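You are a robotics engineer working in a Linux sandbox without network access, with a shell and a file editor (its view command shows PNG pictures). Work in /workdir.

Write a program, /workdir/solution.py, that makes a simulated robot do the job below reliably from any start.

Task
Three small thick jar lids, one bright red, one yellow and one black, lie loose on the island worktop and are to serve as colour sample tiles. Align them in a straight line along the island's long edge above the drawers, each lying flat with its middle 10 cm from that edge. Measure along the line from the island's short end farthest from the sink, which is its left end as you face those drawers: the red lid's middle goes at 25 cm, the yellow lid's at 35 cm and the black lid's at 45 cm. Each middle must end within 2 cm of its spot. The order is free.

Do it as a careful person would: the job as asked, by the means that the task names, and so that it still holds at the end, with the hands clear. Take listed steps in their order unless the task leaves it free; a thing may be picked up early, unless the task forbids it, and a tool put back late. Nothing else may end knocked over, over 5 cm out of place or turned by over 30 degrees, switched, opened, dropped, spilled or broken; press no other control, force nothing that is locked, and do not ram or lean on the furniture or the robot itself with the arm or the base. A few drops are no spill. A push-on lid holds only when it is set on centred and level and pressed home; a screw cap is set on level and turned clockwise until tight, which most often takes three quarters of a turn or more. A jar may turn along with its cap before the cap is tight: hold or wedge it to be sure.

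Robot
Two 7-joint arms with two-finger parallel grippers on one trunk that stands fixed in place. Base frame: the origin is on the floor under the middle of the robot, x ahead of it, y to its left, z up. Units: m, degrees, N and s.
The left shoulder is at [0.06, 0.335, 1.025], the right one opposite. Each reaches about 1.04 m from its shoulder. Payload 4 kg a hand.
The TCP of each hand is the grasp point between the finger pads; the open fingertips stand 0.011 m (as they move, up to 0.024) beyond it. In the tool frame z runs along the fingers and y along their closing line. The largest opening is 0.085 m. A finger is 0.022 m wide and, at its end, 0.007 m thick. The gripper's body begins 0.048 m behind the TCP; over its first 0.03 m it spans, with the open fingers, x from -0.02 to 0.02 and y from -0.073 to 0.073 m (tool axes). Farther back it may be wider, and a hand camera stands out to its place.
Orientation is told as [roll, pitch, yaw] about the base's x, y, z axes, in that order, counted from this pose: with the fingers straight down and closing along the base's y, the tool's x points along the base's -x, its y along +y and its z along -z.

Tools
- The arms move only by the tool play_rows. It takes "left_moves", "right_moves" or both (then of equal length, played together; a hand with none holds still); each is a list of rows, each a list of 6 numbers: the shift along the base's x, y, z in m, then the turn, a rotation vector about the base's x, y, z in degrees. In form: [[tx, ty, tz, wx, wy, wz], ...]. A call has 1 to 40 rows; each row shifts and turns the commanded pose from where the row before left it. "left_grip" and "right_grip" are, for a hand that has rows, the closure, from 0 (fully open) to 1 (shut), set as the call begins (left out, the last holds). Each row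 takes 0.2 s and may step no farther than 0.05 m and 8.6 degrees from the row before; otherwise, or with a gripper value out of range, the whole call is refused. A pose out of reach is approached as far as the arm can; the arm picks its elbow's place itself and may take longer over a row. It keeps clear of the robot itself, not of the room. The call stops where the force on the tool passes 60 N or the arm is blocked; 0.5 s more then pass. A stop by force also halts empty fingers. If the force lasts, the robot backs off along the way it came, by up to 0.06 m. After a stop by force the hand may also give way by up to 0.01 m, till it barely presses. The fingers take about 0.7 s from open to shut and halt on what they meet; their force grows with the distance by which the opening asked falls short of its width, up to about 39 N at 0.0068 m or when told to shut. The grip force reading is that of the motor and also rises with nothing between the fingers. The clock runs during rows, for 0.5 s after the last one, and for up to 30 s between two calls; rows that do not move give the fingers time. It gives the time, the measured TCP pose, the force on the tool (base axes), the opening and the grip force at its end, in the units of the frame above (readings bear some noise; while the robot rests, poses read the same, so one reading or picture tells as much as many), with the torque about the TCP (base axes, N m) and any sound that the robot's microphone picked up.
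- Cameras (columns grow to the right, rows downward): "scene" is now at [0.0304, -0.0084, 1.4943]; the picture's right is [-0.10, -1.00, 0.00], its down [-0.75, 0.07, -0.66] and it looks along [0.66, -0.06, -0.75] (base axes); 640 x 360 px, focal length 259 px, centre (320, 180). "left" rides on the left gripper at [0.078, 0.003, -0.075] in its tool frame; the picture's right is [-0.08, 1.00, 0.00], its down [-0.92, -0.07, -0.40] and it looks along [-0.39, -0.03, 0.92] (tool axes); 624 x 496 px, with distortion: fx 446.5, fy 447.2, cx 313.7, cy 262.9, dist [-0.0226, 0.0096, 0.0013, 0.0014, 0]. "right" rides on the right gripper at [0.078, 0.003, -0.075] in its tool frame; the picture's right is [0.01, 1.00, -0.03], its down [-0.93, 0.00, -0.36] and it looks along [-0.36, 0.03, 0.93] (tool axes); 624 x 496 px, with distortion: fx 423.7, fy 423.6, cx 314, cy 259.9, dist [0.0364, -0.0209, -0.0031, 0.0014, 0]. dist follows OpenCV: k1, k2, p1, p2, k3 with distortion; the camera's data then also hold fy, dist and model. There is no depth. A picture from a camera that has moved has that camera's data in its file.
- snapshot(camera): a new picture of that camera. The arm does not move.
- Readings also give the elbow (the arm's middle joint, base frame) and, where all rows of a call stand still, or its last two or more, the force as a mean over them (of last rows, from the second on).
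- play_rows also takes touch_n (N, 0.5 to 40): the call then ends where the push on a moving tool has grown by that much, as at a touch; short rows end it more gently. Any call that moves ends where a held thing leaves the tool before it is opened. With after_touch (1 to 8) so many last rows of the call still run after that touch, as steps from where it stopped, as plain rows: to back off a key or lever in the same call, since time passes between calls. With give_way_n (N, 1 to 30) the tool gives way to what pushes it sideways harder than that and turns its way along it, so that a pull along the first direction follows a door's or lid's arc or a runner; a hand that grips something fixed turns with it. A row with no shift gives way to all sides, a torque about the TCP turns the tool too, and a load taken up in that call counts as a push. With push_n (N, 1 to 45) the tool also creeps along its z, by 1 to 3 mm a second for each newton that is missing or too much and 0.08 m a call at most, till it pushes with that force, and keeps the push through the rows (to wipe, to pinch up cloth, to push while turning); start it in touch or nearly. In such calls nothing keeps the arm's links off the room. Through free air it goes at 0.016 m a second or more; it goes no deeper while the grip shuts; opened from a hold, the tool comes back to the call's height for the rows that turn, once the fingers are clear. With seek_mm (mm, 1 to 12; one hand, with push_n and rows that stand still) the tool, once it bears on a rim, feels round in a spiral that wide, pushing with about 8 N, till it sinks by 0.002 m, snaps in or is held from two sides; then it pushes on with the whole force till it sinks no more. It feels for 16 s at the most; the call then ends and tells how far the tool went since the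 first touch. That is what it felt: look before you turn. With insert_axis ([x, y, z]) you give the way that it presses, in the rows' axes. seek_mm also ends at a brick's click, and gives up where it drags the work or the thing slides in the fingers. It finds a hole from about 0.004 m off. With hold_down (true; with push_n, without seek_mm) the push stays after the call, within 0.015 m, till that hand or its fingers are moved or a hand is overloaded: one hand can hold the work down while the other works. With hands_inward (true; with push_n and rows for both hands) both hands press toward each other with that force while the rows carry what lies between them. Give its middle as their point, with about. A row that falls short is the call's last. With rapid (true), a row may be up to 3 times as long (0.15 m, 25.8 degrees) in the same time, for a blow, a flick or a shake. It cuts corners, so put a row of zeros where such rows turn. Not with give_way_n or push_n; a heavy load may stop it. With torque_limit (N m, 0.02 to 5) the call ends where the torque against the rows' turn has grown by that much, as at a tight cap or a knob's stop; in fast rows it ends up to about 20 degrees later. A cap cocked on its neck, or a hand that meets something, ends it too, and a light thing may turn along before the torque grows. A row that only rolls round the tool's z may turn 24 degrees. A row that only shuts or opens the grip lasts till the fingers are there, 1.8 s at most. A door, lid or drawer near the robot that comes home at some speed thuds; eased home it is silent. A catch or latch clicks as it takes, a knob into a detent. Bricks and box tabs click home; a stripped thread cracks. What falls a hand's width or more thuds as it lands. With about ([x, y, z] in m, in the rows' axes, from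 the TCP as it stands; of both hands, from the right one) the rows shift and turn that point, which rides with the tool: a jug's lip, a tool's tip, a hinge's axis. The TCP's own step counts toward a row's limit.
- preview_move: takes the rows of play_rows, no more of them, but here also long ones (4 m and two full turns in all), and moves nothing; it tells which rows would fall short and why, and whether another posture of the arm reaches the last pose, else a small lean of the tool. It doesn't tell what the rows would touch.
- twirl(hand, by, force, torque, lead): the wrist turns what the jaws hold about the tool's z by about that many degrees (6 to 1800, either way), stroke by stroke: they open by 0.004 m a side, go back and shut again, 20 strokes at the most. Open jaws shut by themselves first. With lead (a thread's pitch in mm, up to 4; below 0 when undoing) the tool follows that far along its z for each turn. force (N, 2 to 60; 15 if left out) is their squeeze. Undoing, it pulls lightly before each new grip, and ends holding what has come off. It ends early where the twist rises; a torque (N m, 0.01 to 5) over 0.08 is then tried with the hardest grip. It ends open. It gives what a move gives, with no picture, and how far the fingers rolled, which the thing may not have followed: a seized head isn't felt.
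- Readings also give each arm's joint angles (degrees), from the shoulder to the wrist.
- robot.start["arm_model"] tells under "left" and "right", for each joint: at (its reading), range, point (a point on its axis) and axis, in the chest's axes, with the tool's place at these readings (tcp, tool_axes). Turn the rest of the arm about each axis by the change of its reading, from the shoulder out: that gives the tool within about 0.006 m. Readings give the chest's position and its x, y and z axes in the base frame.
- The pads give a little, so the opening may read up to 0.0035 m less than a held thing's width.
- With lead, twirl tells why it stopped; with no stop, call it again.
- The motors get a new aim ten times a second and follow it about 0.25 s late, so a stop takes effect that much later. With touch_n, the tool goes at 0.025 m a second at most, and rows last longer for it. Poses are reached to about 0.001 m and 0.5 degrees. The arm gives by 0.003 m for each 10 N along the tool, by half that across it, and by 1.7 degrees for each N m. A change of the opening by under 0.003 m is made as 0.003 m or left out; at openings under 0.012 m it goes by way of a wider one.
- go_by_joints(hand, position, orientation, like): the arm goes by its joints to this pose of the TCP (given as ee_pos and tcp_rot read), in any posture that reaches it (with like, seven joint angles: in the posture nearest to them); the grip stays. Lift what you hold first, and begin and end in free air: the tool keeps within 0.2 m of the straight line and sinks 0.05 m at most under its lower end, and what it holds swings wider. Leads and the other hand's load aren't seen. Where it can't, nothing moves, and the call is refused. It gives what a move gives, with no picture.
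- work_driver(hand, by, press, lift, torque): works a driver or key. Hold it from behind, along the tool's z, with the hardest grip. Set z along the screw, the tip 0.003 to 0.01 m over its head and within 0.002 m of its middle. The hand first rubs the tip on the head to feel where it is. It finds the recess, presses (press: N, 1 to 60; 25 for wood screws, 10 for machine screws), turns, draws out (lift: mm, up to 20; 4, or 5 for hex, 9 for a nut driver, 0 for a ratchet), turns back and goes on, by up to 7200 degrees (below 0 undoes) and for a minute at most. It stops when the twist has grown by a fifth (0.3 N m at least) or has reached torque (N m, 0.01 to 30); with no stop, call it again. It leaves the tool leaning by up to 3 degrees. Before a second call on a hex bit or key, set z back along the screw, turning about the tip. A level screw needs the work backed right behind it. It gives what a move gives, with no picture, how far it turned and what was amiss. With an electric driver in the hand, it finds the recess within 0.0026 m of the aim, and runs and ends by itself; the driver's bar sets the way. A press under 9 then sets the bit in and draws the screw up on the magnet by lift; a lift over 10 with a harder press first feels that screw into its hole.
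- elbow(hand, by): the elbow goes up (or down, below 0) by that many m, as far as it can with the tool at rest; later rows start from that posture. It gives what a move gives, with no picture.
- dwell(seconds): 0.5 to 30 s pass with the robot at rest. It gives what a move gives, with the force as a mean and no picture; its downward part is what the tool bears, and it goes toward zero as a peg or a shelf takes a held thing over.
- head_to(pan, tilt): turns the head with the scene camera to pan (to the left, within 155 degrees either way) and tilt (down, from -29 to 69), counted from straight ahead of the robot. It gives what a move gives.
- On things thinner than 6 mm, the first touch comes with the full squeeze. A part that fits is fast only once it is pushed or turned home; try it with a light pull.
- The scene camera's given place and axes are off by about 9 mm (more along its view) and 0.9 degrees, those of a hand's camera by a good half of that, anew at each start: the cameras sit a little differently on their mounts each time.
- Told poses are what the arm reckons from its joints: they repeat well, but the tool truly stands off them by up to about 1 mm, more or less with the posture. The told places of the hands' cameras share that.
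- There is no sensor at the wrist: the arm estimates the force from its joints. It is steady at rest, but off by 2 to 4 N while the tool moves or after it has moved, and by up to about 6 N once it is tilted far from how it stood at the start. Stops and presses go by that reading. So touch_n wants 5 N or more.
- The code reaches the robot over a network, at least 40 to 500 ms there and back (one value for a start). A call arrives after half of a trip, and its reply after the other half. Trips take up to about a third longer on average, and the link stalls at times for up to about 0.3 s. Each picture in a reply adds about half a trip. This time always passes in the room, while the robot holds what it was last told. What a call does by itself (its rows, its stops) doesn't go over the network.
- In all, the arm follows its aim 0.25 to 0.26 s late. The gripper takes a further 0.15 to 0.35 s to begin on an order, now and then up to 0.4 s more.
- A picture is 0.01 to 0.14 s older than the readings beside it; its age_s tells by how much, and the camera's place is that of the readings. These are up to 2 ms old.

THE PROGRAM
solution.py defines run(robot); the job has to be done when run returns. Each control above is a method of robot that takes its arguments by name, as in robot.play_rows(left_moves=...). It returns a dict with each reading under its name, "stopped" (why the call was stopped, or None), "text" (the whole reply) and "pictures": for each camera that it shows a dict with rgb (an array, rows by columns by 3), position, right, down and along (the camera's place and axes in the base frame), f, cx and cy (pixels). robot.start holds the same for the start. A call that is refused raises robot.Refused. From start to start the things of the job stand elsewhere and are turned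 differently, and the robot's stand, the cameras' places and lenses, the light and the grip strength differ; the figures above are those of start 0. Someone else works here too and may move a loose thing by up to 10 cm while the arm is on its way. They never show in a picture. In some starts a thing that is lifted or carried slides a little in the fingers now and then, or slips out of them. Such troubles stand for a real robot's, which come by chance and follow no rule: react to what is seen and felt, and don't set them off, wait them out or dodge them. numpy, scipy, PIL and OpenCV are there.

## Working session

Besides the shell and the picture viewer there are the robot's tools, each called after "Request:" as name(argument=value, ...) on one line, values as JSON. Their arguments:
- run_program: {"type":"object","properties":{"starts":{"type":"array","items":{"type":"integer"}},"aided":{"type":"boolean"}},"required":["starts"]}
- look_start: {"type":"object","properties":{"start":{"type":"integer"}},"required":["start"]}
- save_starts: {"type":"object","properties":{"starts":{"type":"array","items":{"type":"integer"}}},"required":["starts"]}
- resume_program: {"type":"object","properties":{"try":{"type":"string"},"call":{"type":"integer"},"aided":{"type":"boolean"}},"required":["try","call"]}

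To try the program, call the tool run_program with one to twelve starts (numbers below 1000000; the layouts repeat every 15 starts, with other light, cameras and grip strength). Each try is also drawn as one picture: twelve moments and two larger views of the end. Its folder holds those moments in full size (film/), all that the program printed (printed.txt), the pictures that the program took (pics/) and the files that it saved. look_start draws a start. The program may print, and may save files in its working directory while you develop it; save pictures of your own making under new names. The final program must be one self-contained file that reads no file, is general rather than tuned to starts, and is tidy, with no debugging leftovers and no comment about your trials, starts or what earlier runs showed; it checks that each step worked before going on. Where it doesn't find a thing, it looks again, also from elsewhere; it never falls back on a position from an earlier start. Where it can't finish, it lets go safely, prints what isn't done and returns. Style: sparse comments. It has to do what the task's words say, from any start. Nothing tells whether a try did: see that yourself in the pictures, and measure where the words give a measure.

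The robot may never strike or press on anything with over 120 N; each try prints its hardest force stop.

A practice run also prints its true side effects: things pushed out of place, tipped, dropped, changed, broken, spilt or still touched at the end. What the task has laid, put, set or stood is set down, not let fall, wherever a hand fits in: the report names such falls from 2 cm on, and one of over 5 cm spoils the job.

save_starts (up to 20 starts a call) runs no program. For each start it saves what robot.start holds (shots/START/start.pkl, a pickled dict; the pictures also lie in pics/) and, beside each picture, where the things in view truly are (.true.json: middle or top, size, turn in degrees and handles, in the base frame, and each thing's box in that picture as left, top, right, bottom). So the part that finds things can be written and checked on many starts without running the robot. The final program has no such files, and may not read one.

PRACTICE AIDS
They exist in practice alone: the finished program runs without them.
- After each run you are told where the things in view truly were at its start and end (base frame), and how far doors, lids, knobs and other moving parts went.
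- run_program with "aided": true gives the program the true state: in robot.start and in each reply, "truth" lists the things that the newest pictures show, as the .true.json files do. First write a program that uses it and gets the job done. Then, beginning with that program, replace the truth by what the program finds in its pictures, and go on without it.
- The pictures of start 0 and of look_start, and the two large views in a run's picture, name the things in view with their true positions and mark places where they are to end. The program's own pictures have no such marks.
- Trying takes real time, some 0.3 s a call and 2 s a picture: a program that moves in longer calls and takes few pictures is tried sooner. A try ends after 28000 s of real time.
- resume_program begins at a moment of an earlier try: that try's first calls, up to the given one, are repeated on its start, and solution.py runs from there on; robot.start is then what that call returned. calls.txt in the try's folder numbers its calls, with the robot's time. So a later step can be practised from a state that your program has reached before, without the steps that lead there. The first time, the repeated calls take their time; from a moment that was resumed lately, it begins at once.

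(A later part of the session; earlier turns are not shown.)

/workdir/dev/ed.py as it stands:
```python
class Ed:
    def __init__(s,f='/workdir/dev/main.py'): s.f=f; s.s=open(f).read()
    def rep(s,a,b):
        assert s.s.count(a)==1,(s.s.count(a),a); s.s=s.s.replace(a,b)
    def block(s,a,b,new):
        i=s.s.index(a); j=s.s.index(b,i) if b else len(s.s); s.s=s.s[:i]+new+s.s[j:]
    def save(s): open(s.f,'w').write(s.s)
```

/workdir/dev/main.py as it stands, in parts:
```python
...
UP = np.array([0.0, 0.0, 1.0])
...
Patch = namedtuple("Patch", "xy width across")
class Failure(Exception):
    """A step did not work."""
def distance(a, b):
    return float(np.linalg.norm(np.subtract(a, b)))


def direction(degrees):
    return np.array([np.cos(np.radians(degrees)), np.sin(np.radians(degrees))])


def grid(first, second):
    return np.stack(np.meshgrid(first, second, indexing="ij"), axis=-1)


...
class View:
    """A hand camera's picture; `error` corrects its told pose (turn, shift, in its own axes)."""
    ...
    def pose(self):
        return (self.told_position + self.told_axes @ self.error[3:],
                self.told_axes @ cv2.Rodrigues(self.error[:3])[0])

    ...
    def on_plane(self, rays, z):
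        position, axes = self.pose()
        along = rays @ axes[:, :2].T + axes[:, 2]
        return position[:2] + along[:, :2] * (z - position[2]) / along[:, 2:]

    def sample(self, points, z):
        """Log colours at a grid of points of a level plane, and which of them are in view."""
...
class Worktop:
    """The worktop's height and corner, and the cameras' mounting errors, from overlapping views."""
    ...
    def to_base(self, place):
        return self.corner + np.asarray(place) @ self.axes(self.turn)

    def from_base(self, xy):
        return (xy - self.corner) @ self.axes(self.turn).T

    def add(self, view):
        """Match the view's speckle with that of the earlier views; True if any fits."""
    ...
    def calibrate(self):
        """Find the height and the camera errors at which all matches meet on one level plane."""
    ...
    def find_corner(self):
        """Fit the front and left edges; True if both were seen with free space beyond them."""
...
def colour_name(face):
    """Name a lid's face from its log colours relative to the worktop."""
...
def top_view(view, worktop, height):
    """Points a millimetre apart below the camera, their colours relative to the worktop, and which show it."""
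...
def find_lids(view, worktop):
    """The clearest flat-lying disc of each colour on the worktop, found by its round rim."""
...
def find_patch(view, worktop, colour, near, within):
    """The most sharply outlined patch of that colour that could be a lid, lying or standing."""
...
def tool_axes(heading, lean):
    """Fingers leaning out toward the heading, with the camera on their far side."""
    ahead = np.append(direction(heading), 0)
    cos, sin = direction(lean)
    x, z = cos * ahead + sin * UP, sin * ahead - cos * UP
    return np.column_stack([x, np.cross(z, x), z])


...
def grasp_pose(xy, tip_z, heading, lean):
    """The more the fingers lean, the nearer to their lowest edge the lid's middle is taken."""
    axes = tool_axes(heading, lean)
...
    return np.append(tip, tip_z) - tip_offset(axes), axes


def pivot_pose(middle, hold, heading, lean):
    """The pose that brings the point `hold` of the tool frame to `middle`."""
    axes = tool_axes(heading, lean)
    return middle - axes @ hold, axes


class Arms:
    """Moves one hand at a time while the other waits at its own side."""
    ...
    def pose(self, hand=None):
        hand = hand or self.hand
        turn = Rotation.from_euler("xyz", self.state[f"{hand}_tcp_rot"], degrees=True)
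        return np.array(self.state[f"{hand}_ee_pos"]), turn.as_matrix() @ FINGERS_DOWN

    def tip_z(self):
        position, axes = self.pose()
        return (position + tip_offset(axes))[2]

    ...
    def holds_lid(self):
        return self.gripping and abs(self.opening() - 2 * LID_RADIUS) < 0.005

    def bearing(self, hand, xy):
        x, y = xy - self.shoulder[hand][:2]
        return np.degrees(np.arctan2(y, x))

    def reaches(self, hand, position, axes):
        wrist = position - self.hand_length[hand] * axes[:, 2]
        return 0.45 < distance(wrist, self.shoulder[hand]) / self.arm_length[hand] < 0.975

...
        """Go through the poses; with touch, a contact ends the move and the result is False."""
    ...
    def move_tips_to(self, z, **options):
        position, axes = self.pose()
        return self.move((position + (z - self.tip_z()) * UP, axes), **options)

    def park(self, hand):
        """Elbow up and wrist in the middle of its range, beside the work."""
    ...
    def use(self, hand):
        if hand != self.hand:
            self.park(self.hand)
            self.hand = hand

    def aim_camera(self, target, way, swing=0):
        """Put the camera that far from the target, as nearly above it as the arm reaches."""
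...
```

```bash
cd /workdir && wc -l dev/main.py && sed -n '325,$p' dev/main.py
```

```text
788 dev/main.py
    return np.column_stack([x, np.cross(z, x), z])


def tip_offset(axes):
    """From the TCP to the lowest edge of the fingertips."""
    return axes @ [-np.sign(axes[2, 0]) * FINGER_HALF_WIDTH, 0, FINGER_REACH]


def grasp_pose(xy, tip_z, heading, lean):
    """The more the fingers lean, the nearer to their lowest edge the lid's middle is taken."""
    axes = tool_axes(heading, lean)
    tip = xy - direction(heading) * FINGER_HALF_WIDTH * max(1 - lean / 45, 0)
    return np.append(tip, tip_z) - tip_offset(axes), axes


def pivot_pose(middle, hold, heading, lean):
    """The pose that brings the point `hold` of the tool frame to `middle`."""
    axes = tool_axes(heading, lean)
    return middle - axes @ hold, axes


class Arms:
    """Moves one hand at a time while the other waits at its own side."""

    def __init__(self, robot):
        self.robot, self.state = robot, robot.start
        self.hand, self.gripping, self.pressed_by = "left", False, 0
        self.shoulder, self.arm_length, self.hand_length, self.camera = {}, {}, {}, {}
        for hand in SIDES:
            model, picture = robot.start["arm_model"][hand], robot.start["pictures"][hand]
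            shoulder, elbow, wrist = model["point"][1::2]
            self.shoulder[hand] = np.add(robot.start["chest position"], shoulder)
            self.arm_length[hand] = distance(shoulder, elbow) + distance(elbow, wrist)
            self.hand_length[hand] = distance(wrist, model["tcp"])
            position, axes = self.pose(hand)
            self.camera[hand] = axes.T @ (picture["position"] - position), axes.T @ picture["along"]

    def pose(self, hand=None):
        hand = hand or self.hand
        turn = Rotation.from_euler("xyz", self.state[f"{hand}_tcp_rot"], degrees=True)
        return np.array(self.state[f"{hand}_ee_pos"]), turn.as_matrix() @ FINGERS_DOWN

    def tip_z(self):
        position, axes = self.pose()
        return (position + tip_offset(axes))[2]

    def opening(self):
        return self.state[f"{self.hand}_grip_width"]

    def holds_lid(self):
        return self.gripping and abs(self.opening() - 2 * LID_RADIUS) < 0.005

    def bearing(self, hand, xy):
        x, y = xy - self.shoulder[hand][:2]
        return np.degrees(np.arctan2(y, x))

    def reaches(self, hand, position, axes):
        wrist = position - self.hand_length[hand] * axes[:, 2]
        return 0.45 < distance(wrist, self.shoulder[hand]) / self.arm_length[hand] < 0.975

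    def move(self, *poses, speed=0.2, opening=None, touch=False, slack=0.012):
        """Go through the poses; with touch, a contact ends the move and the result is False."""
        rows, (position, axes) = [], self.pose()
        position, self.pressed_by = position + self.pressed_by, 0
        for goal, goal_axes in poses:
            shift = goal - position
            turn = Rotation.from_matrix(goal_axes @ axes.T).as_rotvec(degrees=True)
            count = int(max(np.linalg.norm(shift) / (0.2 * speed), np.linalg.norm(turn) / 8)) + 1
            rows += [(np.append(shift, turn) / count).tolist()] * count
            position, axes = goal, goal_axes
        rows += [[0.0] * 6] * 2
        options = {"touch_n": TOUCH_FORCE} if touch else {}
        if opening is not None:
            options[f"{self.hand}_grip"] = float(1 - opening / FULL_OPENING)
            rows += [[0.0] * 6] * (6 - len(rows))
            self.gripping = opening == GRIP_OPENING
        for first in range(0, len(rows), 40):
            options[f"{self.hand}_moves"] = rows[first:first + 40]
            self.state = self.robot.play_rows(**options)
            if self.state["stopped"] and touch:
                return False
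            if self.state["stopped"]:
                raise Failure(self.state["stopped"])
        if distance(self.pose()[0], position) > slack:
            raise Failure(f"the {self.hand} hand fell short of its goal")
        if touch:
            self.pressed_by = position - self.pose()[0]
        return True

    def move_tips_to(self, z, **options):
        position, axes = self.pose()
        return self.move((position + (z - self.tip_z()) * UP, axes), **options)

    def park(self, hand):
        """Elbow up and wrist in the middle of its range, beside the work."""
        self.hand = hand
        position, axes = np.array([0.45, 0.42 * SIDES[hand], 1.2]), tool_axes(0, 20)
        angles = Rotation.from_matrix(axes @ FINGERS_DOWN).as_euler("xyz", degrees=True)
        try:
            self.state = self.robot.go_by_joints(hand=hand, position=position.tolist(),
                                                 orientation=angles.tolist(), like=[0, 0, 0, 85, 0, 75, 0])
        except self.robot.Refused:
            self.move((position, tool_axes(-60 * SIDES[hand], 10)))
        if distance(self.pose()[0], position) > 0.01 or distance(self.pose()[1], axes) > 0.1:
            self.move((position, axes))

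    def use(self, hand):
        if hand != self.hand:
            self.park(self.hand)
            self.hand = hand

    def aim_camera(self, target, way, swing=0):
        """Put the camera that far from the target, as nearly above it as the arm reaches."""
        place, along = self.camera[self.hand]
        heading = 0.3 * self.bearing(self.hand, target[:2]) + swing
        for lean in range(22, 66, 4):
            axes = tool_axes(heading, lean)
            position = target - axes @ (way * along + place)
            if self.reaches(self.hand, position, axes):
                return self.move((position, axes), opening=FULL_OPENING, slack=0.1)
        return False


class Job:
    def __init__(self, robot):
        self.robot, self.arms, self.worktop = robot, Arms(robot), Worktop()
        self.lids = {}
        self.last_view = None
        self.felt_z = {}
        self.misses = dict.fromkeys(SPOTS, 0)
        self.turns_left = dict.fromkeys(SPOTS, TURNS_PER_LID)

    def view(self):
        hand = self.arms.hand
        return View(hand, self.robot.snapshot(camera=hand)["pictures"][hand], self.worktop.mounts[hand])

    def aim(self, place, way, swing=0):
        return self.arms.aim_camera(np.append(self.worktop.to_base(place), self.worktop.z), way, swing)

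    def survey(self):
        """Measure the worktop from differently turned views, following it to its front left corner."""
        arms, worktop = self.arms, self.worktop
        arms.park("right")
        arms.park("left")
        for x, y, heading in ((0.58, 0.15, 40), (0.58, 0.03, -10), (0.6, 0.27, -55),
                              (0.68, 0.2, -15), (0.64, 0.1, -25), (0.48, 0.1, 0)):
            arms.move((np.array([x, y, 1.2]), tool_axes(heading, 20)), opening=FULL_OPENING, slack=0.1)
            worktop.add(self.view())
            if len(worktop.links) >= 3:
                break
        worktop.calibrate()
        worktop.find_corner()
        matched = set()
        for way in (0.29, 0.34, 0.24, 0.38):
            for hand, place, swing in (("left", (0.0, 0.1), 0), ("left", (0.1, 0.03), 0),
                                       ("right", (0.45, 0.05), 40), ("right", (0.35, 0.08), -10)):
                arms.use(hand)
                if self.aim(place, way, swing) and worktop.add(self.view()):
                    matched.add(hand)
            worktop.calibrate()
            if worktop.find_corner() and matched == set(SIDES):
                return
        raise Failure("the worktop's front left corner was not found")

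    def look(self):
        self.last_view = self.view()
        found = find_lids(self.last_view, self.worktop)
        self.lids.update(found)
        return found

    def look_for_all(self):
        """Find all lids anew from above, and from other places while one is missing."""
        self.lids = {}
        hands = sorted(SIDES, key=lambda hand: hand != self.arms.hand)
        near = ((0.33, 0.12), (0.2, 0.2), (0.48, 0.2), (0.35, 0.05))
        far = ((0.1, 0.08), (0.12, 0.38), (0.38, 0.38), (0.65, 0.35), (0.7, 0.1))
        for places, hand in product((near, far), hands):
            self.arms.use(hand)
            for place in places:
                if not self.aim(place, 0.38):
                    continue
                self.look()
                view = self.last_view
                for colour in [colour for colour in SPOTS if colour not in self.lids]:
                    patch = find_patch(view, self.worktop, colour, self.worktop.to_base(place), 0.2)
                    if patch and self.room(colour, patch.xy) > 0:
                        self.inspect(colour, patch.xy)
                if len(self.lids) == len(SPOTS):
                    return

    def inspect(self, colour, xy):
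        """Look straight down on what may be the lid, and lay it flat if it stands on its edge."""
        place = self.worktop.from_base(xy)
        if self.aim(place, 0.22) and colour not in self.look():
            patch = find_patch(self.last_view, self.worktop, colour, xy, 0.02)
            if patch and patch.width < 2 * LID_HEIGHT:
                self.tip_over(colour, patch)
                self.aim(place, 0.22)
                self.look()

    def tip_over(self, colour, patch):
        """Brush the top of a standing lid with the shut fingers, toward the middle of the front strip."""
        arms = self.arms
        push = direction(patch.across)
        if push @ (self.worktop.to_base((self.worktop.from_base(patch.xy)[0], 0.15)) - patch.xy) < 0:
            push = -push
        start, end = patch.xy - 0.035 * push, patch.xy + 0.01 * push
        heading = arms.bearing(arms.hand, patch.xy)
        high = self.worktop.z + TRAVEL_HEIGHT
        lean = max(range(10, 46, 5), key=lambda lean: all(
            arms.reaches(arms.hand, *grasp_pose(xy, high, heading, lean)) for xy in (start, end)))
        self.lids[colour] = Lid(patch.xy, False)
        z = self.surface(patch.xy, heading, lean) + 1.55 * LID_RADIUS
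        del self.lids[colour]
        arms.move(grasp_pose(start, high, heading, lean), opening=0)
        arms.move(*(grasp_pose(xy, z, heading, lean) for xy in (start, end)), touch=True)
        self.rise()

    def spot(self, colour):
        return self.worktop.to_base(SPOTS[colour])

    def unplaced(self):
        return [colour for colour in SPOTS if colour not in self.lids
                or distance(self.lids[colour].xy, self.spot(colour)) > TOLERANCE]

    def to_turn(self):
        return [colour for colour, lid in self.lids.items() if lid.upside_down and self.turns_left[colour]]

    def room(self, colour, points):
        """The least distance from the points to the rim of a lid of another colour."""
        return min((np.linalg.norm(points - lid.xy, axis=-1).min() - LID_RADIUS
                    for other, lid in self.lids.items() if other != colour), default=1.0)

    def free_places(self, colour, near):
        """Places on the front strip that are clear of the other lids, the nearest first."""
        places = self.worktop.to_base(grid(np.linspace(0.1, 0.6, 21), (0.1, 0.13, 0.165))).reshape(-1, 2)
        free = [xy for xy in places if self.room(colour, xy) > 0.045]
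        return sorted(free, key=lambda xy: distance(xy, near))

    def place_aside(self, colour, near):
        return next(xy for xy in self.free_places(colour, near)
                    if all(distance(xy, self.spot(other)) > 0.06 for other in SPOTS))

    def next_move(self):
        """A lid whose spot is free, or else one that is in the way and a place to put it aside."""
        waiting = {colour: self.lids[colour].xy for colour in self.unplaced() if colour in self.lids}
        if not waiting:
            raise Failure("a lid was not found")
        free = [c for c in waiting if self.room(c, self.spot(c)) > LID_RADIUS + 0.012]
        if free:
            colour = max(free, key=lambda c: (-self.misses[c], self.room(c, np.linspace(waiting[c], self.spot(c)))))
            return colour, self.spot(colour)
        _, colour = min((distance(waiting[c], self.spot(other)), c) for c in waiting for other in SPOTS if other != c)
        return colour, self.place_aside(colour, waiting[colour])

    def best_heading(self, colour, xy, hand, lean):
        """Cost and heading of the reachable grip at xy that best keeps the fingers off the other lids."""
        across = np.linspace(LID_RADIUS, WIDE_OPENING / 2 + 0.015, 6)
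        fingers = grid(np.append(across, -across), np.linspace(-0.016, 0.016, 5))
        liked = (0, 0, 30, -30, 60, -60)[self.misses[colour] % 6]
        options = [(np.inf, 0)]
        for swing in range(-90, 91, 10):
            heading = self.arms.bearing(hand, xy) + swing
            if self.arms.reaches(hand, *grasp_pose(xy, self.worktop.z + TRAVEL_HEIGHT, heading, lean)):
                room = self.room(colour, xy + fingers @ Worktop.axes(heading))
                options.append((0.2 * abs(swing - liked) + 4000 * max(0, 0.008 - room), heading))
        return min(options)

    def plan(self, colour, goal):
        """One hand and one lean for taking and setting down, so that the lid stays level."""
        options = []
        for hand, lean in product(SIDES, range(15, 46, 5)):
            take_cost, take = self.best_heading(colour, self.lids[colour].xy, hand, lean)
            put_cost, put = self.best_heading(colour, goal, hand, lean)
            options.append((take_cost + put_cost + lean + 7 * (hand != self.arms.hand), hand, lean, take, put))
        cost, *best = min(options)
        return best if np.isfinite(cost) else None

    def plan_turn(self, colour):
        """The nearest free place, with hand and heading, where the wrist can swing a quarter turn."""
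        arms, places = self.arms, self.free_places(colour, self.lids[colour].xy)
        if distance(places[0], self.lids[colour].xy) < 0.02:
            places.insert(0, self.lids[colour].xy)
        for xy, hand, swing in product(places, SIDES, range(50, 91, 10)):
            heading = arms.bearing(hand, xy) - swing * SIDES[hand]
            if all(arms.reaches(hand, *grasp_pose(xy, self.worktop.z + CARRY_HEIGHT, heading, lean))
                   for lean in QUARTER_TURN_LEANS):
                return xy, hand, heading
        raise Failure(f"there is no place to turn the {colour} lid over")

    def detour(self, colour, start, goal):
        """A point to pass through, so that a lid is not carried over another or near the edge."""
        def cost(via):
            room = self.room(colour, np.vstack([np.linspace(start, via)[15:], np.linspace(via, goal)[:-15]]))
            return np.hypot(distance(start, via), distance(via, goal)) + 10 * max(0, 0.03 - room)

        offsets = np.linspace(-0.06, 0.06, 9)
        points = (start + goal) / 2 + grid(offsets[offsets < 0.02], offsets).reshape(-1, 2)
        return min(points[self.worktop.from_base(points).min(axis=1) > 0.06], key=cost, default=goal)

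    def surface(self, near, heading, lean):
        """The worktop's height for this hand, from two agreeing touches of a free place."""
        arms, z, heights = self.arms, self.worktop.z, []
        if arms.hand in self.felt_z:
            return self.felt_z[arms.hand]
        xy = max(self.free_places(None, near),
                 key=lambda xy: arms.reaches(arms.hand, *grasp_pose(xy, z + TRAVEL_HEIGHT, heading, lean)))
        arms.move(*(grasp_pose(xy, z + up, heading, lean) for up in (TRAVEL_HEIGHT, 0.035)), opening=2 * LID_RADIUS)
        for _ in range(4):
            if arms.move_tips_to(z - 0.025, touch=True):
                break
            heights.append(arms.tip_z())
            if len(heights) > 1 and abs(heights[-1] - heights[-2]) < 0.001:
                self.rise()
                return self.felt_z.setdefault(arms.hand, np.mean(heights[-2:]))
            arms.move_tips_to(heights[-1] + 0.008)
        raise Failure("the worktop was not felt")

    def rise(self):
        if self.arms.tip_z() < self.worktop.z + TRAVEL_HEIGHT - 0.015:
            self.arms.move_tips_to(self.worktop.z + TRAVEL_HEIGHT, speed=0.1, slack=0.03)

    def check_hold(self, colour):
        if not self.arms.holds_lid():
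            raise Failure(f"the {colour} lid is not in the fingers")

    def take(self, colour, hand, heading, lean):
        arms, lid = self.arms, self.lids[colour]
        arms.use(hand)
        z = self.surface(lid.xy, heading, lean) + TIP_CLEARANCE
        behind = lid.xy - direction(heading) * 0.025 * (lean / 60) ** 2
        arms.move(*(grasp_pose(behind, z + up, heading, lean) for up in (TRAVEL_HEIGHT, CARRY_HEIGHT)),
                  opening=WIDE_OPENING)
        now = self.look().get(colour)
        if not now:
            self.rise()
            self.inspect(colour, lid.xy)
        if not now or distance(now.xy, lid.xy) > 0.01 or (lid.upside_down and not now.upside_down):
            raise Failure(f"the {colour} lid does not lie as it was seen")
        arms.move(*(grasp_pose(now.xy, z + up, heading, lean) for up in (0.015, 0)), touch=True)
        if arms.tip_z() > z + 0.002:
            raise Failure(f"the fingers met something beside the {colour} lid")
        arms.move(grasp_pose(now.xy, z, heading, lean), opening=GRIP_OPENING)
        self.check_hold(colour)

    def bring(self, colour, start, goal, heading, lean):
        """Carry the lid low and lower it at the goal; True if it came down to the worktop."""
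        arms = self.arms
        z = self.felt_z[arms.hand] + TIP_CLEARANCE
        arms.move_tips_to(z + CARRY_HEIGHT, speed=0.05)
        self.check_hold(colour)
        way = [grasp_pose(xy, z + CARRY_HEIGHT, heading, lean) for xy in (self.detour(colour, start, goal), goal)]
        arms.move(*(way if arms.reaches(arms.hand, *way[0]) else way[1:]), speed=0.1)
        self.check_hold(colour)
        arms.move(grasp_pose(goal, z - 0.0005, heading, lean), touch=True)
        self.check_hold(colour)
        return arms.tip_z() < z + 0.006

    def open_fingers(self):
        self.arms.move(self.arms.pose(), opening=WIDE_OPENING)
        if self.arms.opening() < LOOSE_OPENING:
            raise Failure("the fingers did not open")

    def check_set_down(self, colour):
        self.rise()
        if colour not in self.look():
            raise Failure(f"the {colour} lid is not seen where it was set down")

    def transfer(self, colour, goal):
        plan = self.plan(colour, goal)
        if not plan:
            # Hand over by way of a place straight ahead, which both arms reach.
            goal = self.place_aside(colour, np.array([goal[0], 0]))
            plan = self.plan(colour, goal)
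        if not plan:
            raise Failure(f"the {colour} lid is out of reach")
        hand, lean, take_heading, put_heading = plan
        self.take(colour, hand, take_heading, lean)
        origin = self.lids[colour].xy
        if not self.bring(colour, origin, goal, put_heading, lean):
            self.bring(colour, goal, origin, take_heading, lean)
            raise Failure(f"something lies where the {colour} lid is to go")
        self.open_fingers()
        self.check_set_down(colour)

    def quarter_turn(self, colour, heading, height, new_height):
        """Tip the held lid about its middle, just clear of the worktop, and lower it again."""
        arms = self.arms
        foot = np.append(self.lids[colour].xy, self.felt_z[arms.hand])
        position, axes = arms.pose()
        hold = axes.T @ (foot + height * UP - position)
        clear = foot + (LID_RADIUS + 0.006) * UP
        arms.move(*(pivot_pose(clear, hold, heading, lean) for lean in QUARTER_TURN_LEANS), speed=0.05)
        arms.move(pivot_pose(foot + (new_height - 0.003) * UP, hold, heading, QUARTER_TURN_LEANS[-1]), touch=True)
        self.check_hold(colour)

    def turn_over(self, colour):
        """Two quarter turns; between them the lid stands on its edge in the loosened fingers."""
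        arms = self.arms
        self.turns_left[colour] -= 1
        xy, hand, heading = self.plan_turn(colour)
        if distance(xy, self.lids[colour].xy) > TOLERANCE:
            self.transfer(colour, xy)
        self.take(colour, hand, heading, QUARTER_TURN_LEANS[0])
        self.quarter_turn(colour, heading, LID_HEIGHT / 2, LID_RADIUS)
        middle = np.append(self.lids[colour].xy, self.felt_z[hand] + LID_RADIUS)
        hold = np.array([0.003, 0, FINGER_REACH - 0.001])
        arms.move(arms.pose(), opening=LOOSE_OPENING)
        arms.move(*(pivot_pose(middle, hold, heading, lean) for lean in QUARTER_TURN_LEANS[::-1]))
        arms.move(arms.pose(), opening=GRIP_OPENING)
        self.check_hold(colour)
        self.quarter_turn(colour, heading, LID_RADIUS, LID_HEIGHT / 2)
        self.open_fingers()
        arms.move(*(pivot_pose(middle + 0.015 * UP, hold, heading, lean) for lean in QUARTER_TURN_LEANS[:12:-1]),
                  speed=0.05)
        self.check_set_down(colour)

    def let_go(self):
        """Set down what the fingers may hold, open them and lift the hand clear."""
        arms = self.arms
        if arms.gripping and arms.opening() > GRIP_OPENING + 0.002:
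            z = self.felt_z[arms.hand] + TIP_CLEARANCE
            if arms.tip_z() > z + 0.006:
                arms.move_tips_to(z, touch=True)
            self.open_fingers()
        self.rise()

    def arrange(self):
        """Move lids until a fresh look from above shows all of them on their spots."""
        unsure = True
        for _ in range(ATTEMPTS):
            if unsure or not (self.to_turn() or self.unplaced()):
                self.look_for_all()
                if not (self.to_turn() or self.unplaced()):
                    return
            colour, goal = (self.to_turn()[0], None) if self.to_turn() else self.next_move()
            try:
                if goal is None:
                    self.turn_over(colour)
                else:
                    self.transfer(colour, goal)
                unsure = False
            except (Failure, self.robot.Refused) as trouble:
                print(f"Looking again: {trouble}")
                self.let_go()
                self.arms.park(self.arms.hand)
                self.misses[colour] += 1
                if self.misses[colour] % 2 == 0:
                    self.felt_z.clear()
                unsure = True
        self.look_for_all()


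def run(robot):
    job = Job(robot)
    try:
        job.survey()
        job.arrange()
    except (Failure, robot.Refused) as trouble:
        print(f"Stopped: {trouble}")
    if job.unplaced():
        print("Not done: these lids are not known to be on their spots:", ", ".join(job.unplaced()))
    else:
        print("Done: all three lids lie on their spots.")
```

```bash
cd /workdir && cp dev/main.py dev/main_v3.py && PYTHONPATH=dev python - <<'E'
from ed import Ed
e=Ed()
e.block('# Worktop coordinates','UP = np','''# Worktop coordinates: (from the left end, from the front edge).
SPOTS = {"red": (0.25, 0.10), "yellow": (0.35, 0.10), "black": (0.45, 0.10)}
NEAR_LOOKS = ((0.33, 0.12), (0.2, 0.2), (0.48, 0.2), (0.35, 0.05))
FAR_LOOKS = ((0.1, 0.08), (0.12, 0.38), (0.38, 0.38), (0.65, 0.35), (0.7, 0.1))
TOLERANCE = 0.008
ATTEMPTS = 24
SEARCHES = 3
TURNS_PER_LID = 4

TINTS = {"red": (1, -1, 0), "yellow": (0, 1, -1), "black": (-0.5, -0.5, 0)}
LID_RADIUS = 0.015
LID_HEIGHT = 0.011
RIM_HEIGHT = 0.008
RIM_RADII_MM = range(13, 19)
EDGE_ROUNDING = 0.0025
WORK_RADIUS = 1.1

SIDES = {"left": 1, "right": -1}
FULL_OPENING = 0.085
WIDE_OPENING = 2 * LID_RADIUS + 0.026
LOOSE_OPENING = 2 * LID_RADIUS + 0.008
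GRIP_OPENING = 2 * LID_RADIUS - 0.009
FINGER_REACH = 0.024
FINGER_HALF_WIDTH = 0.011
TIP_CLEARANCE = 0.0032
CARRY_HEIGHT = 0.025
TRAVEL_HEIGHT = 0.08
TOUCH_FORCE = 7
LEANS = range(15, 46, 5)
TURN_LEANS = range(60, -31, -3)

''')
e.rep('''"""Above 0 where the views show the same speckle at worktop height, below 0 where they differ."""''','''"""Above 0 where the views show the same speckle at worktop height, else below 0."""''')
e.rep('''    aa, ab, bb = ((a * b).sum(axis=2) for a, b in ((first, first), (first, second), (second, second)))
''','''    aa, ab, bb = np.sum([first * first, first * second, second * second], axis=3)
''')
e.rep('''    spokes = direction(np.arange(0, 360, 3)).T[:, None] * np.linspace(0, 0.8 * LID_RADIUS, 13)[:, None]
    sectors = view.sample(xy + spokes, z)[0][..., 0].reshape(12, -1, 13).mean(axis=1)
''','''    radii = np.linspace(0, 0.8 * LID_RADIUS, 13)
    spokes = direction(np.arange(0, 360, 3)).T[:, None] * radii[:, None]
    sectors = view.sample(xy + spokes, z)[0][..., 0].reshape(12, -1, len(radii)).mean(axis=1)
''')
e.block('def top_view','    if seen.sum() < 2000','''def top_view(view, worktop, height):
    """A millimetre grid of points, their colours relative to the worktop, and which are usable."""
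    span = np.arange(-400, 400) * 0.001
    points = view.on_plane(np.zeros((1, 2)), worktop.z)[0] + grid(span, span)
    image, seen = view.sample(points, worktop.z + height)
    camera = view.told_position
    seen &= np.linalg.norm(points - camera[:2], axis=2) < 1.1 * (camera[2] - worktop.z)
    seen &= np.linalg.norm(points, axis=2) < WORK_RADIUS
    seen &= worktop.from_base(points).min(axis=2) > -0.02
''')
e.rep('''    peaks = (best > 0.58) & (best == cv2.dilate(best, np.ones((25, 25)))) & (inset > max(RIM_RADII_MM))
''','''    peaks = (best > 0.58) & (best == cv2.dilate(best, np.ones((25, 25))))
    peaks &= inset > max(RIM_RADII_MM)
''')
e.block('    best, sharpest = None','def tool_axes','''    best, sharpest = None, 0.06
    for level in np.arange(0.2, 1.6, 0.1):
        mask = np.uint8((tint > level) | ~seen)
        for outline in cv2.findContours(mask, cv2.RETR_LIST, cv2.CHAIN_APPROX_NONE)[0]:
            if not 200 < cv2.contourArea(outline) < 900:
                continue
            cols, rows = outline[:, 0].T
            xy, sides, angle = cv2.minAreaRect(np.float32(points[rows, cols]))
            if distance(xy, near) > within or abs(max(sides) - 2 * LID_RADIUS) > 0.006:
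                continue
            sharpness = np.percentile(slope[rows, cols], 25)
            core = image[np.linalg.norm(points - xy, axis=2) < 0.004]
            if sharpness > sharpest and colour_name(core) == colour:
                across = direction(angle + 90 * (sides[0] > sides[1]))
                best, sharpest = Patch(np.array(xy), min(sides), across), sharpness
    return best


''')
e.rep('''    def holds_lid(self):
        return self.gripping and abs(self.opening() - 2 * LID_RADIUS) < 0.005

''','')
e.rep('''            self.state = self.robot.go_by_joints(hand=hand, position=position.tolist(),
                                                 orientation=angles.tolist(), like=[0, 0, 0, 85, 0, 75, 0])
''','''            self.state = self.robot.go_by_joints(
                hand=hand, position=position.tolist(), orientation=angles.tolist(),
                like=[0, 0, 0, 85, 0, 75, 0])
''')
e.rep('''        self.hand = hand
        position, axes = np.array([0.45''','''        self.hand, self.pressed_by = hand, 0
        position, axes = np.array([0.45''')
e.rep('''        position, self.pressed_by = position + self.pressed_by, 0
''','''        # Rows count from the commanded pose, which lies beyond the measured one while pressing.
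        position, self.pressed_by = position + self.pressed_by, 0
''')
e.block('class Job:',None,'''class Layout:
    """Where the lids were last seen, and which moves are open from there."""

    def __init__(self, worktop, arms):
        self.worktop, self.arms = worktop, arms
        self.lids = {}
        self.misses = dict.fromkeys(SPOTS, 0)
        self.turns_left = dict.fromkeys(SPOTS, TURNS_PER_LID)

    def spot(self, colour):
        return self.worktop.to_base(SPOTS[colour])

    def unplaced(self):
        return [colour for colour in SPOTS if colour not in self.lids
                or distance(self.lids[colour].xy, self.spot(colour)) > TOLERANCE]

    def upside_down(self):
        return [colour for colour, lid in self.lids.items() if lid.upside_down]

    def room(self, colour, points):
        """The least distance from the points to the rim of a lid of another colour."""
        return min((np.linalg.norm(points - lid.xy, axis=-1).min() - LID_RADIUS
                    for other, lid in self.lids.items() if other != colour), default=1.0)

    def free_places(self, colour, near):
        """Places on the front strip that are clear of the other lids, the nearest first."""
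        places = self.worktop.to_base(grid(np.linspace(0.1, 0.6, 21), (0.1, 0.13, 0.165)))
        free = [xy for xy in places.reshape(-1, 2) if self.room(colour, xy) > 0.045]
        return sorted(free, key=lambda xy: distance(xy, near))

    def place_aside(self, colour, near):
        return next(xy for xy in self.free_places(colour, near)
                    if all(distance(xy, self.spot(other)) > 0.06 for other in SPOTS))

    def next_turn(self):
        return next((colour for colour in self.upside_down() if self.turns_left[colour]), None)

    def next_move(self):
        """A lid whose spot is free, or else one that is in the way and a place to put it aside."""
        ways = {c: np.linspace(self.lids[c].xy, self.spot(c)) for c in self.unplaced() if c in self.lids}
        if not ways:
            return None
        free = [c for c in ways if self.room(c, self.spot(c)) > LID_RADIUS + 0.012]
        if free:
            colour = max(free, key=lambda c: (-self.misses[c], self.room(c, ways[c])))
            return colour, self.spot(colour)
        _, colour = min((distance(self.lids[c].xy, self.spot(other)), c)
                        for c, other in product(ways, SPOTS) if other != c)
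        return colour, self.place_aside(colour, self.lids[colour].xy)

    def reachable(self, hand, xy, heading, lean, height=TRAVEL_HEIGHT):
        return self.arms.reaches(hand, *grasp_pose(xy, self.worktop.z + height, heading, lean))

    def best_heading(self, colour, xy, hand, lean):
        """Cost and heading of the reachable grip at xy that best keeps off the other lids."""
        across = np.linspace(LID_RADIUS, WIDE_OPENING / 2 + 0.015, 6)
        fingers = grid(np.append(across, -across), np.linspace(-0.016, 0.016, 5))
        liked = (0, 0, 30, -30, 60, -60)[self.misses[colour] % 6]
        options = [(np.inf, 0)]
        for swing in range(-90, 91, 10):
            heading = self.arms.bearing(hand, xy) + swing
            if self.reachable(hand, xy, heading, lean):
                room = self.room(colour, xy + fingers @ Worktop.axes(heading))
                options.append((0.2 * abs(swing - liked) + 4000 * max(0, 0.008 - room), heading))
        return min(options)

    def plan_carry(self, colour, goal):
        """One hand and one lean for taking and setting down, so that the lid stays level."""
        options = []
        for hand, lean in product(SIDES, LEANS):
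            take_cost, take = self.best_heading(colour, self.lids[colour].xy, hand, lean)
            put_cost, put = self.best_heading(colour, goal, hand, lean)
            cost = take_cost + put_cost + lean + 7 * (hand != self.arms.hand)
            options.append((cost, hand, lean, take, put))
        cost, *best = min(options)
        return best if np.isfinite(cost) else None

    def plan_turn(self, colour):
        """The nearest free place, with hand and heading, where the wrist can swing a quarter turn."""
        here = self.lids[colour].xy
        places = self.free_places(colour, here)
        if distance(places[0], here) < 0.02:
            places.insert(0, here)
        for xy, hand, swing in product(places, SIDES, range(50, 91, 10)):
            heading = self.arms.bearing(hand, xy) - swing * SIDES[hand]
            if all(self.reachable(hand, xy, heading, lean, CARRY_HEIGHT) for lean in TURN_LEANS):
                return xy, hand, heading
        raise Failure(f"there is no place to turn the {colour} lid over")

    def detour(self, colour, start, goal):
        """A point to pass through, so that a lid is not carried over another or near the edge."""
        def cost(via):
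            way = np.vstack([np.linspace(start, via)[15:], np.linspace(via, goal)[:-15]])
            crowding = max(0, 0.03 - self.room(colour, way))
            return np.hypot(distance(start, via), distance(via, goal)) + 10 * crowding

        offsets = np.linspace(-0.06, 0.06, 9)
        points = (start + goal) / 2 + grid(offsets[offsets < 0.02], offsets).reshape(-1, 2)
        return min(points[self.worktop.from_base(points).min(axis=1) > 0.06], key=cost, default=goal)


class Job:
    def __init__(self, robot):
        self.robot, self.arms, self.worktop = robot, Arms(robot), Worktop()
        self.layout = Layout(self.worktop, self.arms)
        self.lids = self.layout.lids
        self.felt_z = {}

    def view(self):
        hand = self.arms.hand
        picture = self.robot.snapshot(camera=hand)["pictures"][hand]
        return View(hand, picture, self.worktop.mounts[hand])

    def aim(self, xy, way, swing=0):
        return self.arms.aim_camera(np.append(xy, self.worktop.z), way, swing)

    def survey(self):
        """Measure the worktop from differently turned views, following it to its front left corner."""
        arms, worktop = self.arms, self.worktop
        arms.park("right")
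        arms.park("left")
        for x, y, heading in ((0.58, 0.15, 40), (0.58, 0.03, -10), (0.6, 0.27, -55),
                              (0.68, 0.2, -15), (0.64, 0.1, -25), (0.48, 0.1, 0)):
            arms.move((np.array([x, y, 1.2]), tool_axes(heading, 20)), opening=FULL_OPENING, slack=0.1)
            worktop.add(self.view())
            if len(worktop.links) >= 3:
                break
        worktop.calibrate()
        worktop.find_corner()
        matched = set()
        for way in (0.29, 0.34, 0.24, 0.38):
            for hand, place, swing in (("left", (0.0, 0.1), 0), ("left", (0.1, 0.03), 0),
                                       ("right", (0.45, 0.05), 40), ("right", (0.35, 0.08), -10)):
                arms.use(hand)
                if self.aim(worktop.to_base(place), way, swing) and worktop.add(self.view()):
                    matched.add(hand)
            worktop.calibrate()
            if worktop.find_corner() and matched == set(SIDES):
                return
        raise Failure("the worktop's front left corner was not found")

    def note_lids(self, view):
        found = find_lids(view, self.worktop)
        self.lids.update(found)
        return found

    def look_for_all(self):
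        """Find all lids anew from above, and from other places while one is missing."""
        self.lids.clear()
        hands = sorted(SIDES, key=lambda hand: hand != self.arms.hand)
        for places, hand in product((NEAR_LOOKS, FAR_LOOKS), hands):
            self.arms.use(hand)
            for xy in self.worktop.to_base(places):
                if not self.aim(xy, 0.38):
                    continue
                view = self.view()
                self.note_lids(view)
                for colour in SPOTS:
                    patch = colour not in self.lids and find_patch(view, self.worktop, colour, xy, 0.2)
                    if patch and self.layout.room(colour, patch.xy) > 0:
                        self.inspect(colour, patch.xy)
                if len(self.lids) == len(SPOTS):
                    return

    def inspect(self, colour, xy):
        """Look straight down on what may be the lid, and lay it flat if it stands on its edge."""
        if not self.aim(xy, 0.22):
            return
        view = self.view()
        patch = colour not in self.note_lids(view) and find_patch(view, self.worktop, colour, xy, 0.02)
        if patch and patch.width < 2 * LID_HEIGHT:
            self.tip_over(patch)
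            self.aim(xy, 0.22)
            self.note_lids(self.view())

    def tip_over(self, patch):
        """Brush the top of a standing lid with the shut fingers, toward the front strip's middle."""
        arms, worktop = self.arms, self.worktop
        inward = worktop.to_base((worktop.from_base(patch.xy)[0], 0.15)) - patch.xy
        push = patch.across if patch.across @ inward > 0 else -patch.across
        way = patch.xy - 0.035 * push, patch.xy + 0.01 * push
        heading = arms.bearing(arms.hand, patch.xy)
        leans = [lean for lean in LEANS
                 if all(self.layout.reachable(arms.hand, xy, heading, lean) for xy in way)]
        if leans:
            z = self.feel_worktop(patch.xy, heading, leans[0]) + 1.55 * LID_RADIUS
            arms.move(grasp_pose(way[0], worktop.z + TRAVEL_HEIGHT, heading, leans[0]), opening=0)
            arms.move(*(grasp_pose(xy, z, heading, leans[0]) for xy in way), touch=True)
            self.rise()

    def feel_worktop(self, beside, heading, lean):
        """The worktop's height for this hand, from two agreeing touches of a free place."""
        arms, z, heights = self.arms, self.worktop.z, []
        if arms.hand in self.felt_z:
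            return self.felt_z[arms.hand]
        places = [xy for xy in self.layout.free_places(None, beside) if distance(xy, beside) > 0.06]
        xy = max(places, key=lambda xy: self.layout.reachable(arms.hand, xy, heading, lean))
        arms.move(*(grasp_pose(xy, z + up, heading, lean) for up in (TRAVEL_HEIGHT, 0.035)),
                  opening=2 * LID_RADIUS)
        for _ in range(4):
            if arms.move_tips_to(z - 0.025, touch=True):
                break
            heights.append(arms.tip_z())
            if len(heights) > 1 and abs(heights[-1] - heights[-2]) < 0.001:
                self.felt_z[arms.hand] = np.mean(heights[-2:])
                self.rise()
                return self.felt_z[arms.hand]
            arms.move_tips_to(heights[-1] + 0.008)
        raise Failure("the worktop was not felt")

    def rise(self):
        """Lift the hand clear, and out of a backward lean, which stretches the arm."""
        position, axes = self.arms.pose()
        lift = (self.worktop.z + TRAVEL_HEIGHT - self.arms.tip_z()) * UP
        forward = max(np.radians(LEANS[0]) - np.arcsin(axes[2, 0]), 0)
        righted = axes @ Rotation.from_euler("y", forward).as_matrix()
        if lift[2] > 0.015:
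            self.arms.move((position + 0.4 * lift, axes), (position + lift, righted),
                           speed=0.1, slack=0.03)

    def check_hold(self, colour):
        if abs(self.arms.opening() - 2 * LID_RADIUS) > 0.005:
            raise Failure(f"the {colour} lid is not in the fingers")

    def take(self, colour, hand, heading, lean):
        arms, lid = self.arms, self.lids[colour]
        arms.use(hand)
        z = self.feel_worktop(lid.xy, heading, lean) + TIP_CLEARANCE
        # A strongly leaning hand has to stay behind the lid to see all of it.
        behind = lid.xy - direction(heading) * 0.025 * (lean / 60) ** 2
        arms.move(*(grasp_pose(behind, z + up, heading, lean) for up in (TRAVEL_HEIGHT, CARRY_HEIGHT)),
                  opening=WIDE_OPENING)
        now = self.note_lids(self.view()).get(colour)
        if not now:
            self.rise()
            self.inspect(colour, lid.xy)
        if not now or distance(now.xy, lid.xy) > 0.01 or (lid.upside_down and not now.upside_down):
            raise Failure(f"the {colour} lid does not lie as it was seen")
        arms.move(*(grasp_pose(now.xy, z + up, heading, lean) for up in (0.015, 0)), touch=True)
        if arms.tip_z() > z + 0.002:
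            raise Failure(f"the fingers met something beside the {colour} lid")
        arms.move(grasp_pose(now.xy, z, heading, lean), opening=GRIP_OPENING)
        self.check_hold(colour)

    def bring(self, colour, start, goal, heading, lean):
        """Carry the lid low and lower it at the goal; True if it came down to the worktop."""
        arms = self.arms
        z = self.felt_z[arms.hand] + TIP_CLEARANCE
        arms.move_tips_to(z + CARRY_HEIGHT, speed=0.05)
        self.check_hold(colour)
        via = self.layout.detour(colour, start, goal)
        way = [grasp_pose(xy, z + CARRY_HEIGHT, heading, lean) for xy in (via, goal)]
        arms.move(*(way if arms.reaches(arms.hand, *way[0]) else way[1:]), speed=0.1)
        self.check_hold(colour)
        arms.move(grasp_pose(goal, z - 0.0005, heading, lean), touch=True)
        self.check_hold(colour)
        return arms.tip_z() < z + 0.006

    def let_go(self):
        """Set down what the fingers may hold, open them and lift the hand clear."""
        arms = self.arms
        if arms.gripping and arms.opening() > GRIP_OPENING + 0.002:
            z = self.felt_z[arms.hand] + TIP_CLEARANCE
            if arms.tip_z() > z + 0.006:
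                arms.move_tips_to(z, touch=True)
            arms.move(arms.pose(), opening=WIDE_OPENING)
            if arms.opening() < LOOSE_OPENING:
                raise Failure("the fingers did not open")
        self.rise()

    def release(self, colour):
        self.let_go()
        if colour not in self.note_lids(self.view()):
            raise Failure(f"the {colour} lid is not seen where it was set down")

    def transfer(self, colour, goal):
        plan = self.layout.plan_carry(colour, goal)
        if not plan:
            # Hand over by way of a place straight ahead, which both arms reach.
            goal = self.layout.place_aside(colour, np.array([goal[0], 0]))
            plan = self.layout.plan_carry(colour, goal)
        if not plan:
            raise Failure(f"the {colour} lid is out of reach")
        hand, lean, take_heading, put_heading = plan
        self.take(colour, hand, take_heading, lean)
        origin = self.lids[colour].xy
        if not self.bring(colour, origin, goal, put_heading, lean):
            self.bring(colour, goal, origin, take_heading, lean)
            raise Failure(f"something lies where the {colour} lid is to go")
        self.release(colour)

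    def quarter_turn(self, colour, heading, height, new_height):
        """Tip the held lid about its middle, just clear of the worktop, and lower it again."""
        arms = self.arms
        foot = np.append(self.lids[colour].xy, self.felt_z[arms.hand])
        position, axes = arms.pose()
        hold = axes.T @ (foot + height * UP - position)
        clear, down = foot + (LID_RADIUS + 0.006) * UP, foot + (new_height - 0.003) * UP
        arms.move(*(pivot_pose(clear, hold, heading, lean) for lean in TURN_LEANS), speed=0.05)
        arms.move(pivot_pose(down, hold, heading, TURN_LEANS[-1]), touch=True)
        self.check_hold(colour)

    def turn_over(self, colour):
        """Two quarter turns; between them the lid stands on its edge in the loosened fingers."""
        arms = self.arms
        self.layout.turns_left[colour] -= 1
        xy, hand, heading = self.layout.plan_turn(colour)
        if distance(xy, self.lids[colour].xy) > TOLERANCE:
            self.transfer(colour, xy)
            if not self.lids[colour].upside_down:
                return
        self.take(colour, hand, heading, TURN_LEANS[0])
        self.quarter_turn(colour, heading, LID_HEIGHT / 2, LID_RADIUS)
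        middle = np.append(self.lids[colour].xy, self.felt_z[hand] + LID_RADIUS)
        hold = np.array([0.003, 0, FINGER_REACH - 0.001])
        arms.move(arms.pose(), opening=LOOSE_OPENING)
        arms.move(*(pivot_pose(middle, hold, heading, lean) for lean in reversed(TURN_LEANS)))
        arms.move(arms.pose(), opening=GRIP_OPENING)
        self.check_hold(colour)
        self.quarter_turn(colour, heading, LID_RADIUS, LID_HEIGHT / 2)
        self.release(colour)

    def recover(self, colour):
        """Get clear with a fresh posture; after repeated misses the worktop is felt anew."""
        self.let_go()
        self.arms.park(self.arms.hand)
        self.lids.clear()
        if colour:
            self.layout.misses[colour] += 1
            if self.layout.misses[colour] % 2 == 0:
                self.felt_z.clear()

    def arrange(self):
        """Move lids until a fresh look from above shows all of them on their spots."""
        layout, searches_left = self.layout, SEARCHES
        for _ in range(ATTEMPTS):
            colour = None
            try:
                if not (layout.next_turn() or layout.next_move()):
                    self.look_for_all()
                if layout.next_turn():
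                    colour = layout.next_turn()
                    self.turn_over(colour)
                elif layout.next_move():
                    colour, goal = layout.next_move()
                    self.transfer(colour, goal)
                elif layout.unplaced() and searches_left > 1:
                    searches_left -= 1
                else:
                    return
            except (Failure, self.robot.Refused) as trouble:
                print(f"Looking again: {trouble}")
                self.recover(colour)
        self.look_for_all()


def run(robot):
    job = Job(robot)
    try:
        job.survey()
        job.arrange()
    except (Failure, robot.Refused) as trouble:
        print(f"Stopped: {trouble}")
        if job.felt_z:
            with suppress(Failure, robot.Refused):
                job.let_go()
    undone = [f"the {colour} lid is not known to be on its spot" for colour in job.layout.unplaced()]
    undone += [f"the {colour} lid lies upside down" for colour in job.layout.upside_down()]
    print("Not done: " + "; ".join(undone) if undone else "Done: all three lids lie on their spots.")
''')
e.rep('from itertools','from contextlib import suppress\nfrom itertools')
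e.save()
E
cp dev/main.py solution.py; python -c "import solution"; python -m pyflakes solution.py 2>&1 | head; awk 'length>104{print FILENAME": "FNR": "length}' solution.py; wc -l solution.py
```

```text
python3.13: No module named pyflakes
solution.py: 499: 105
828 solution.py
```

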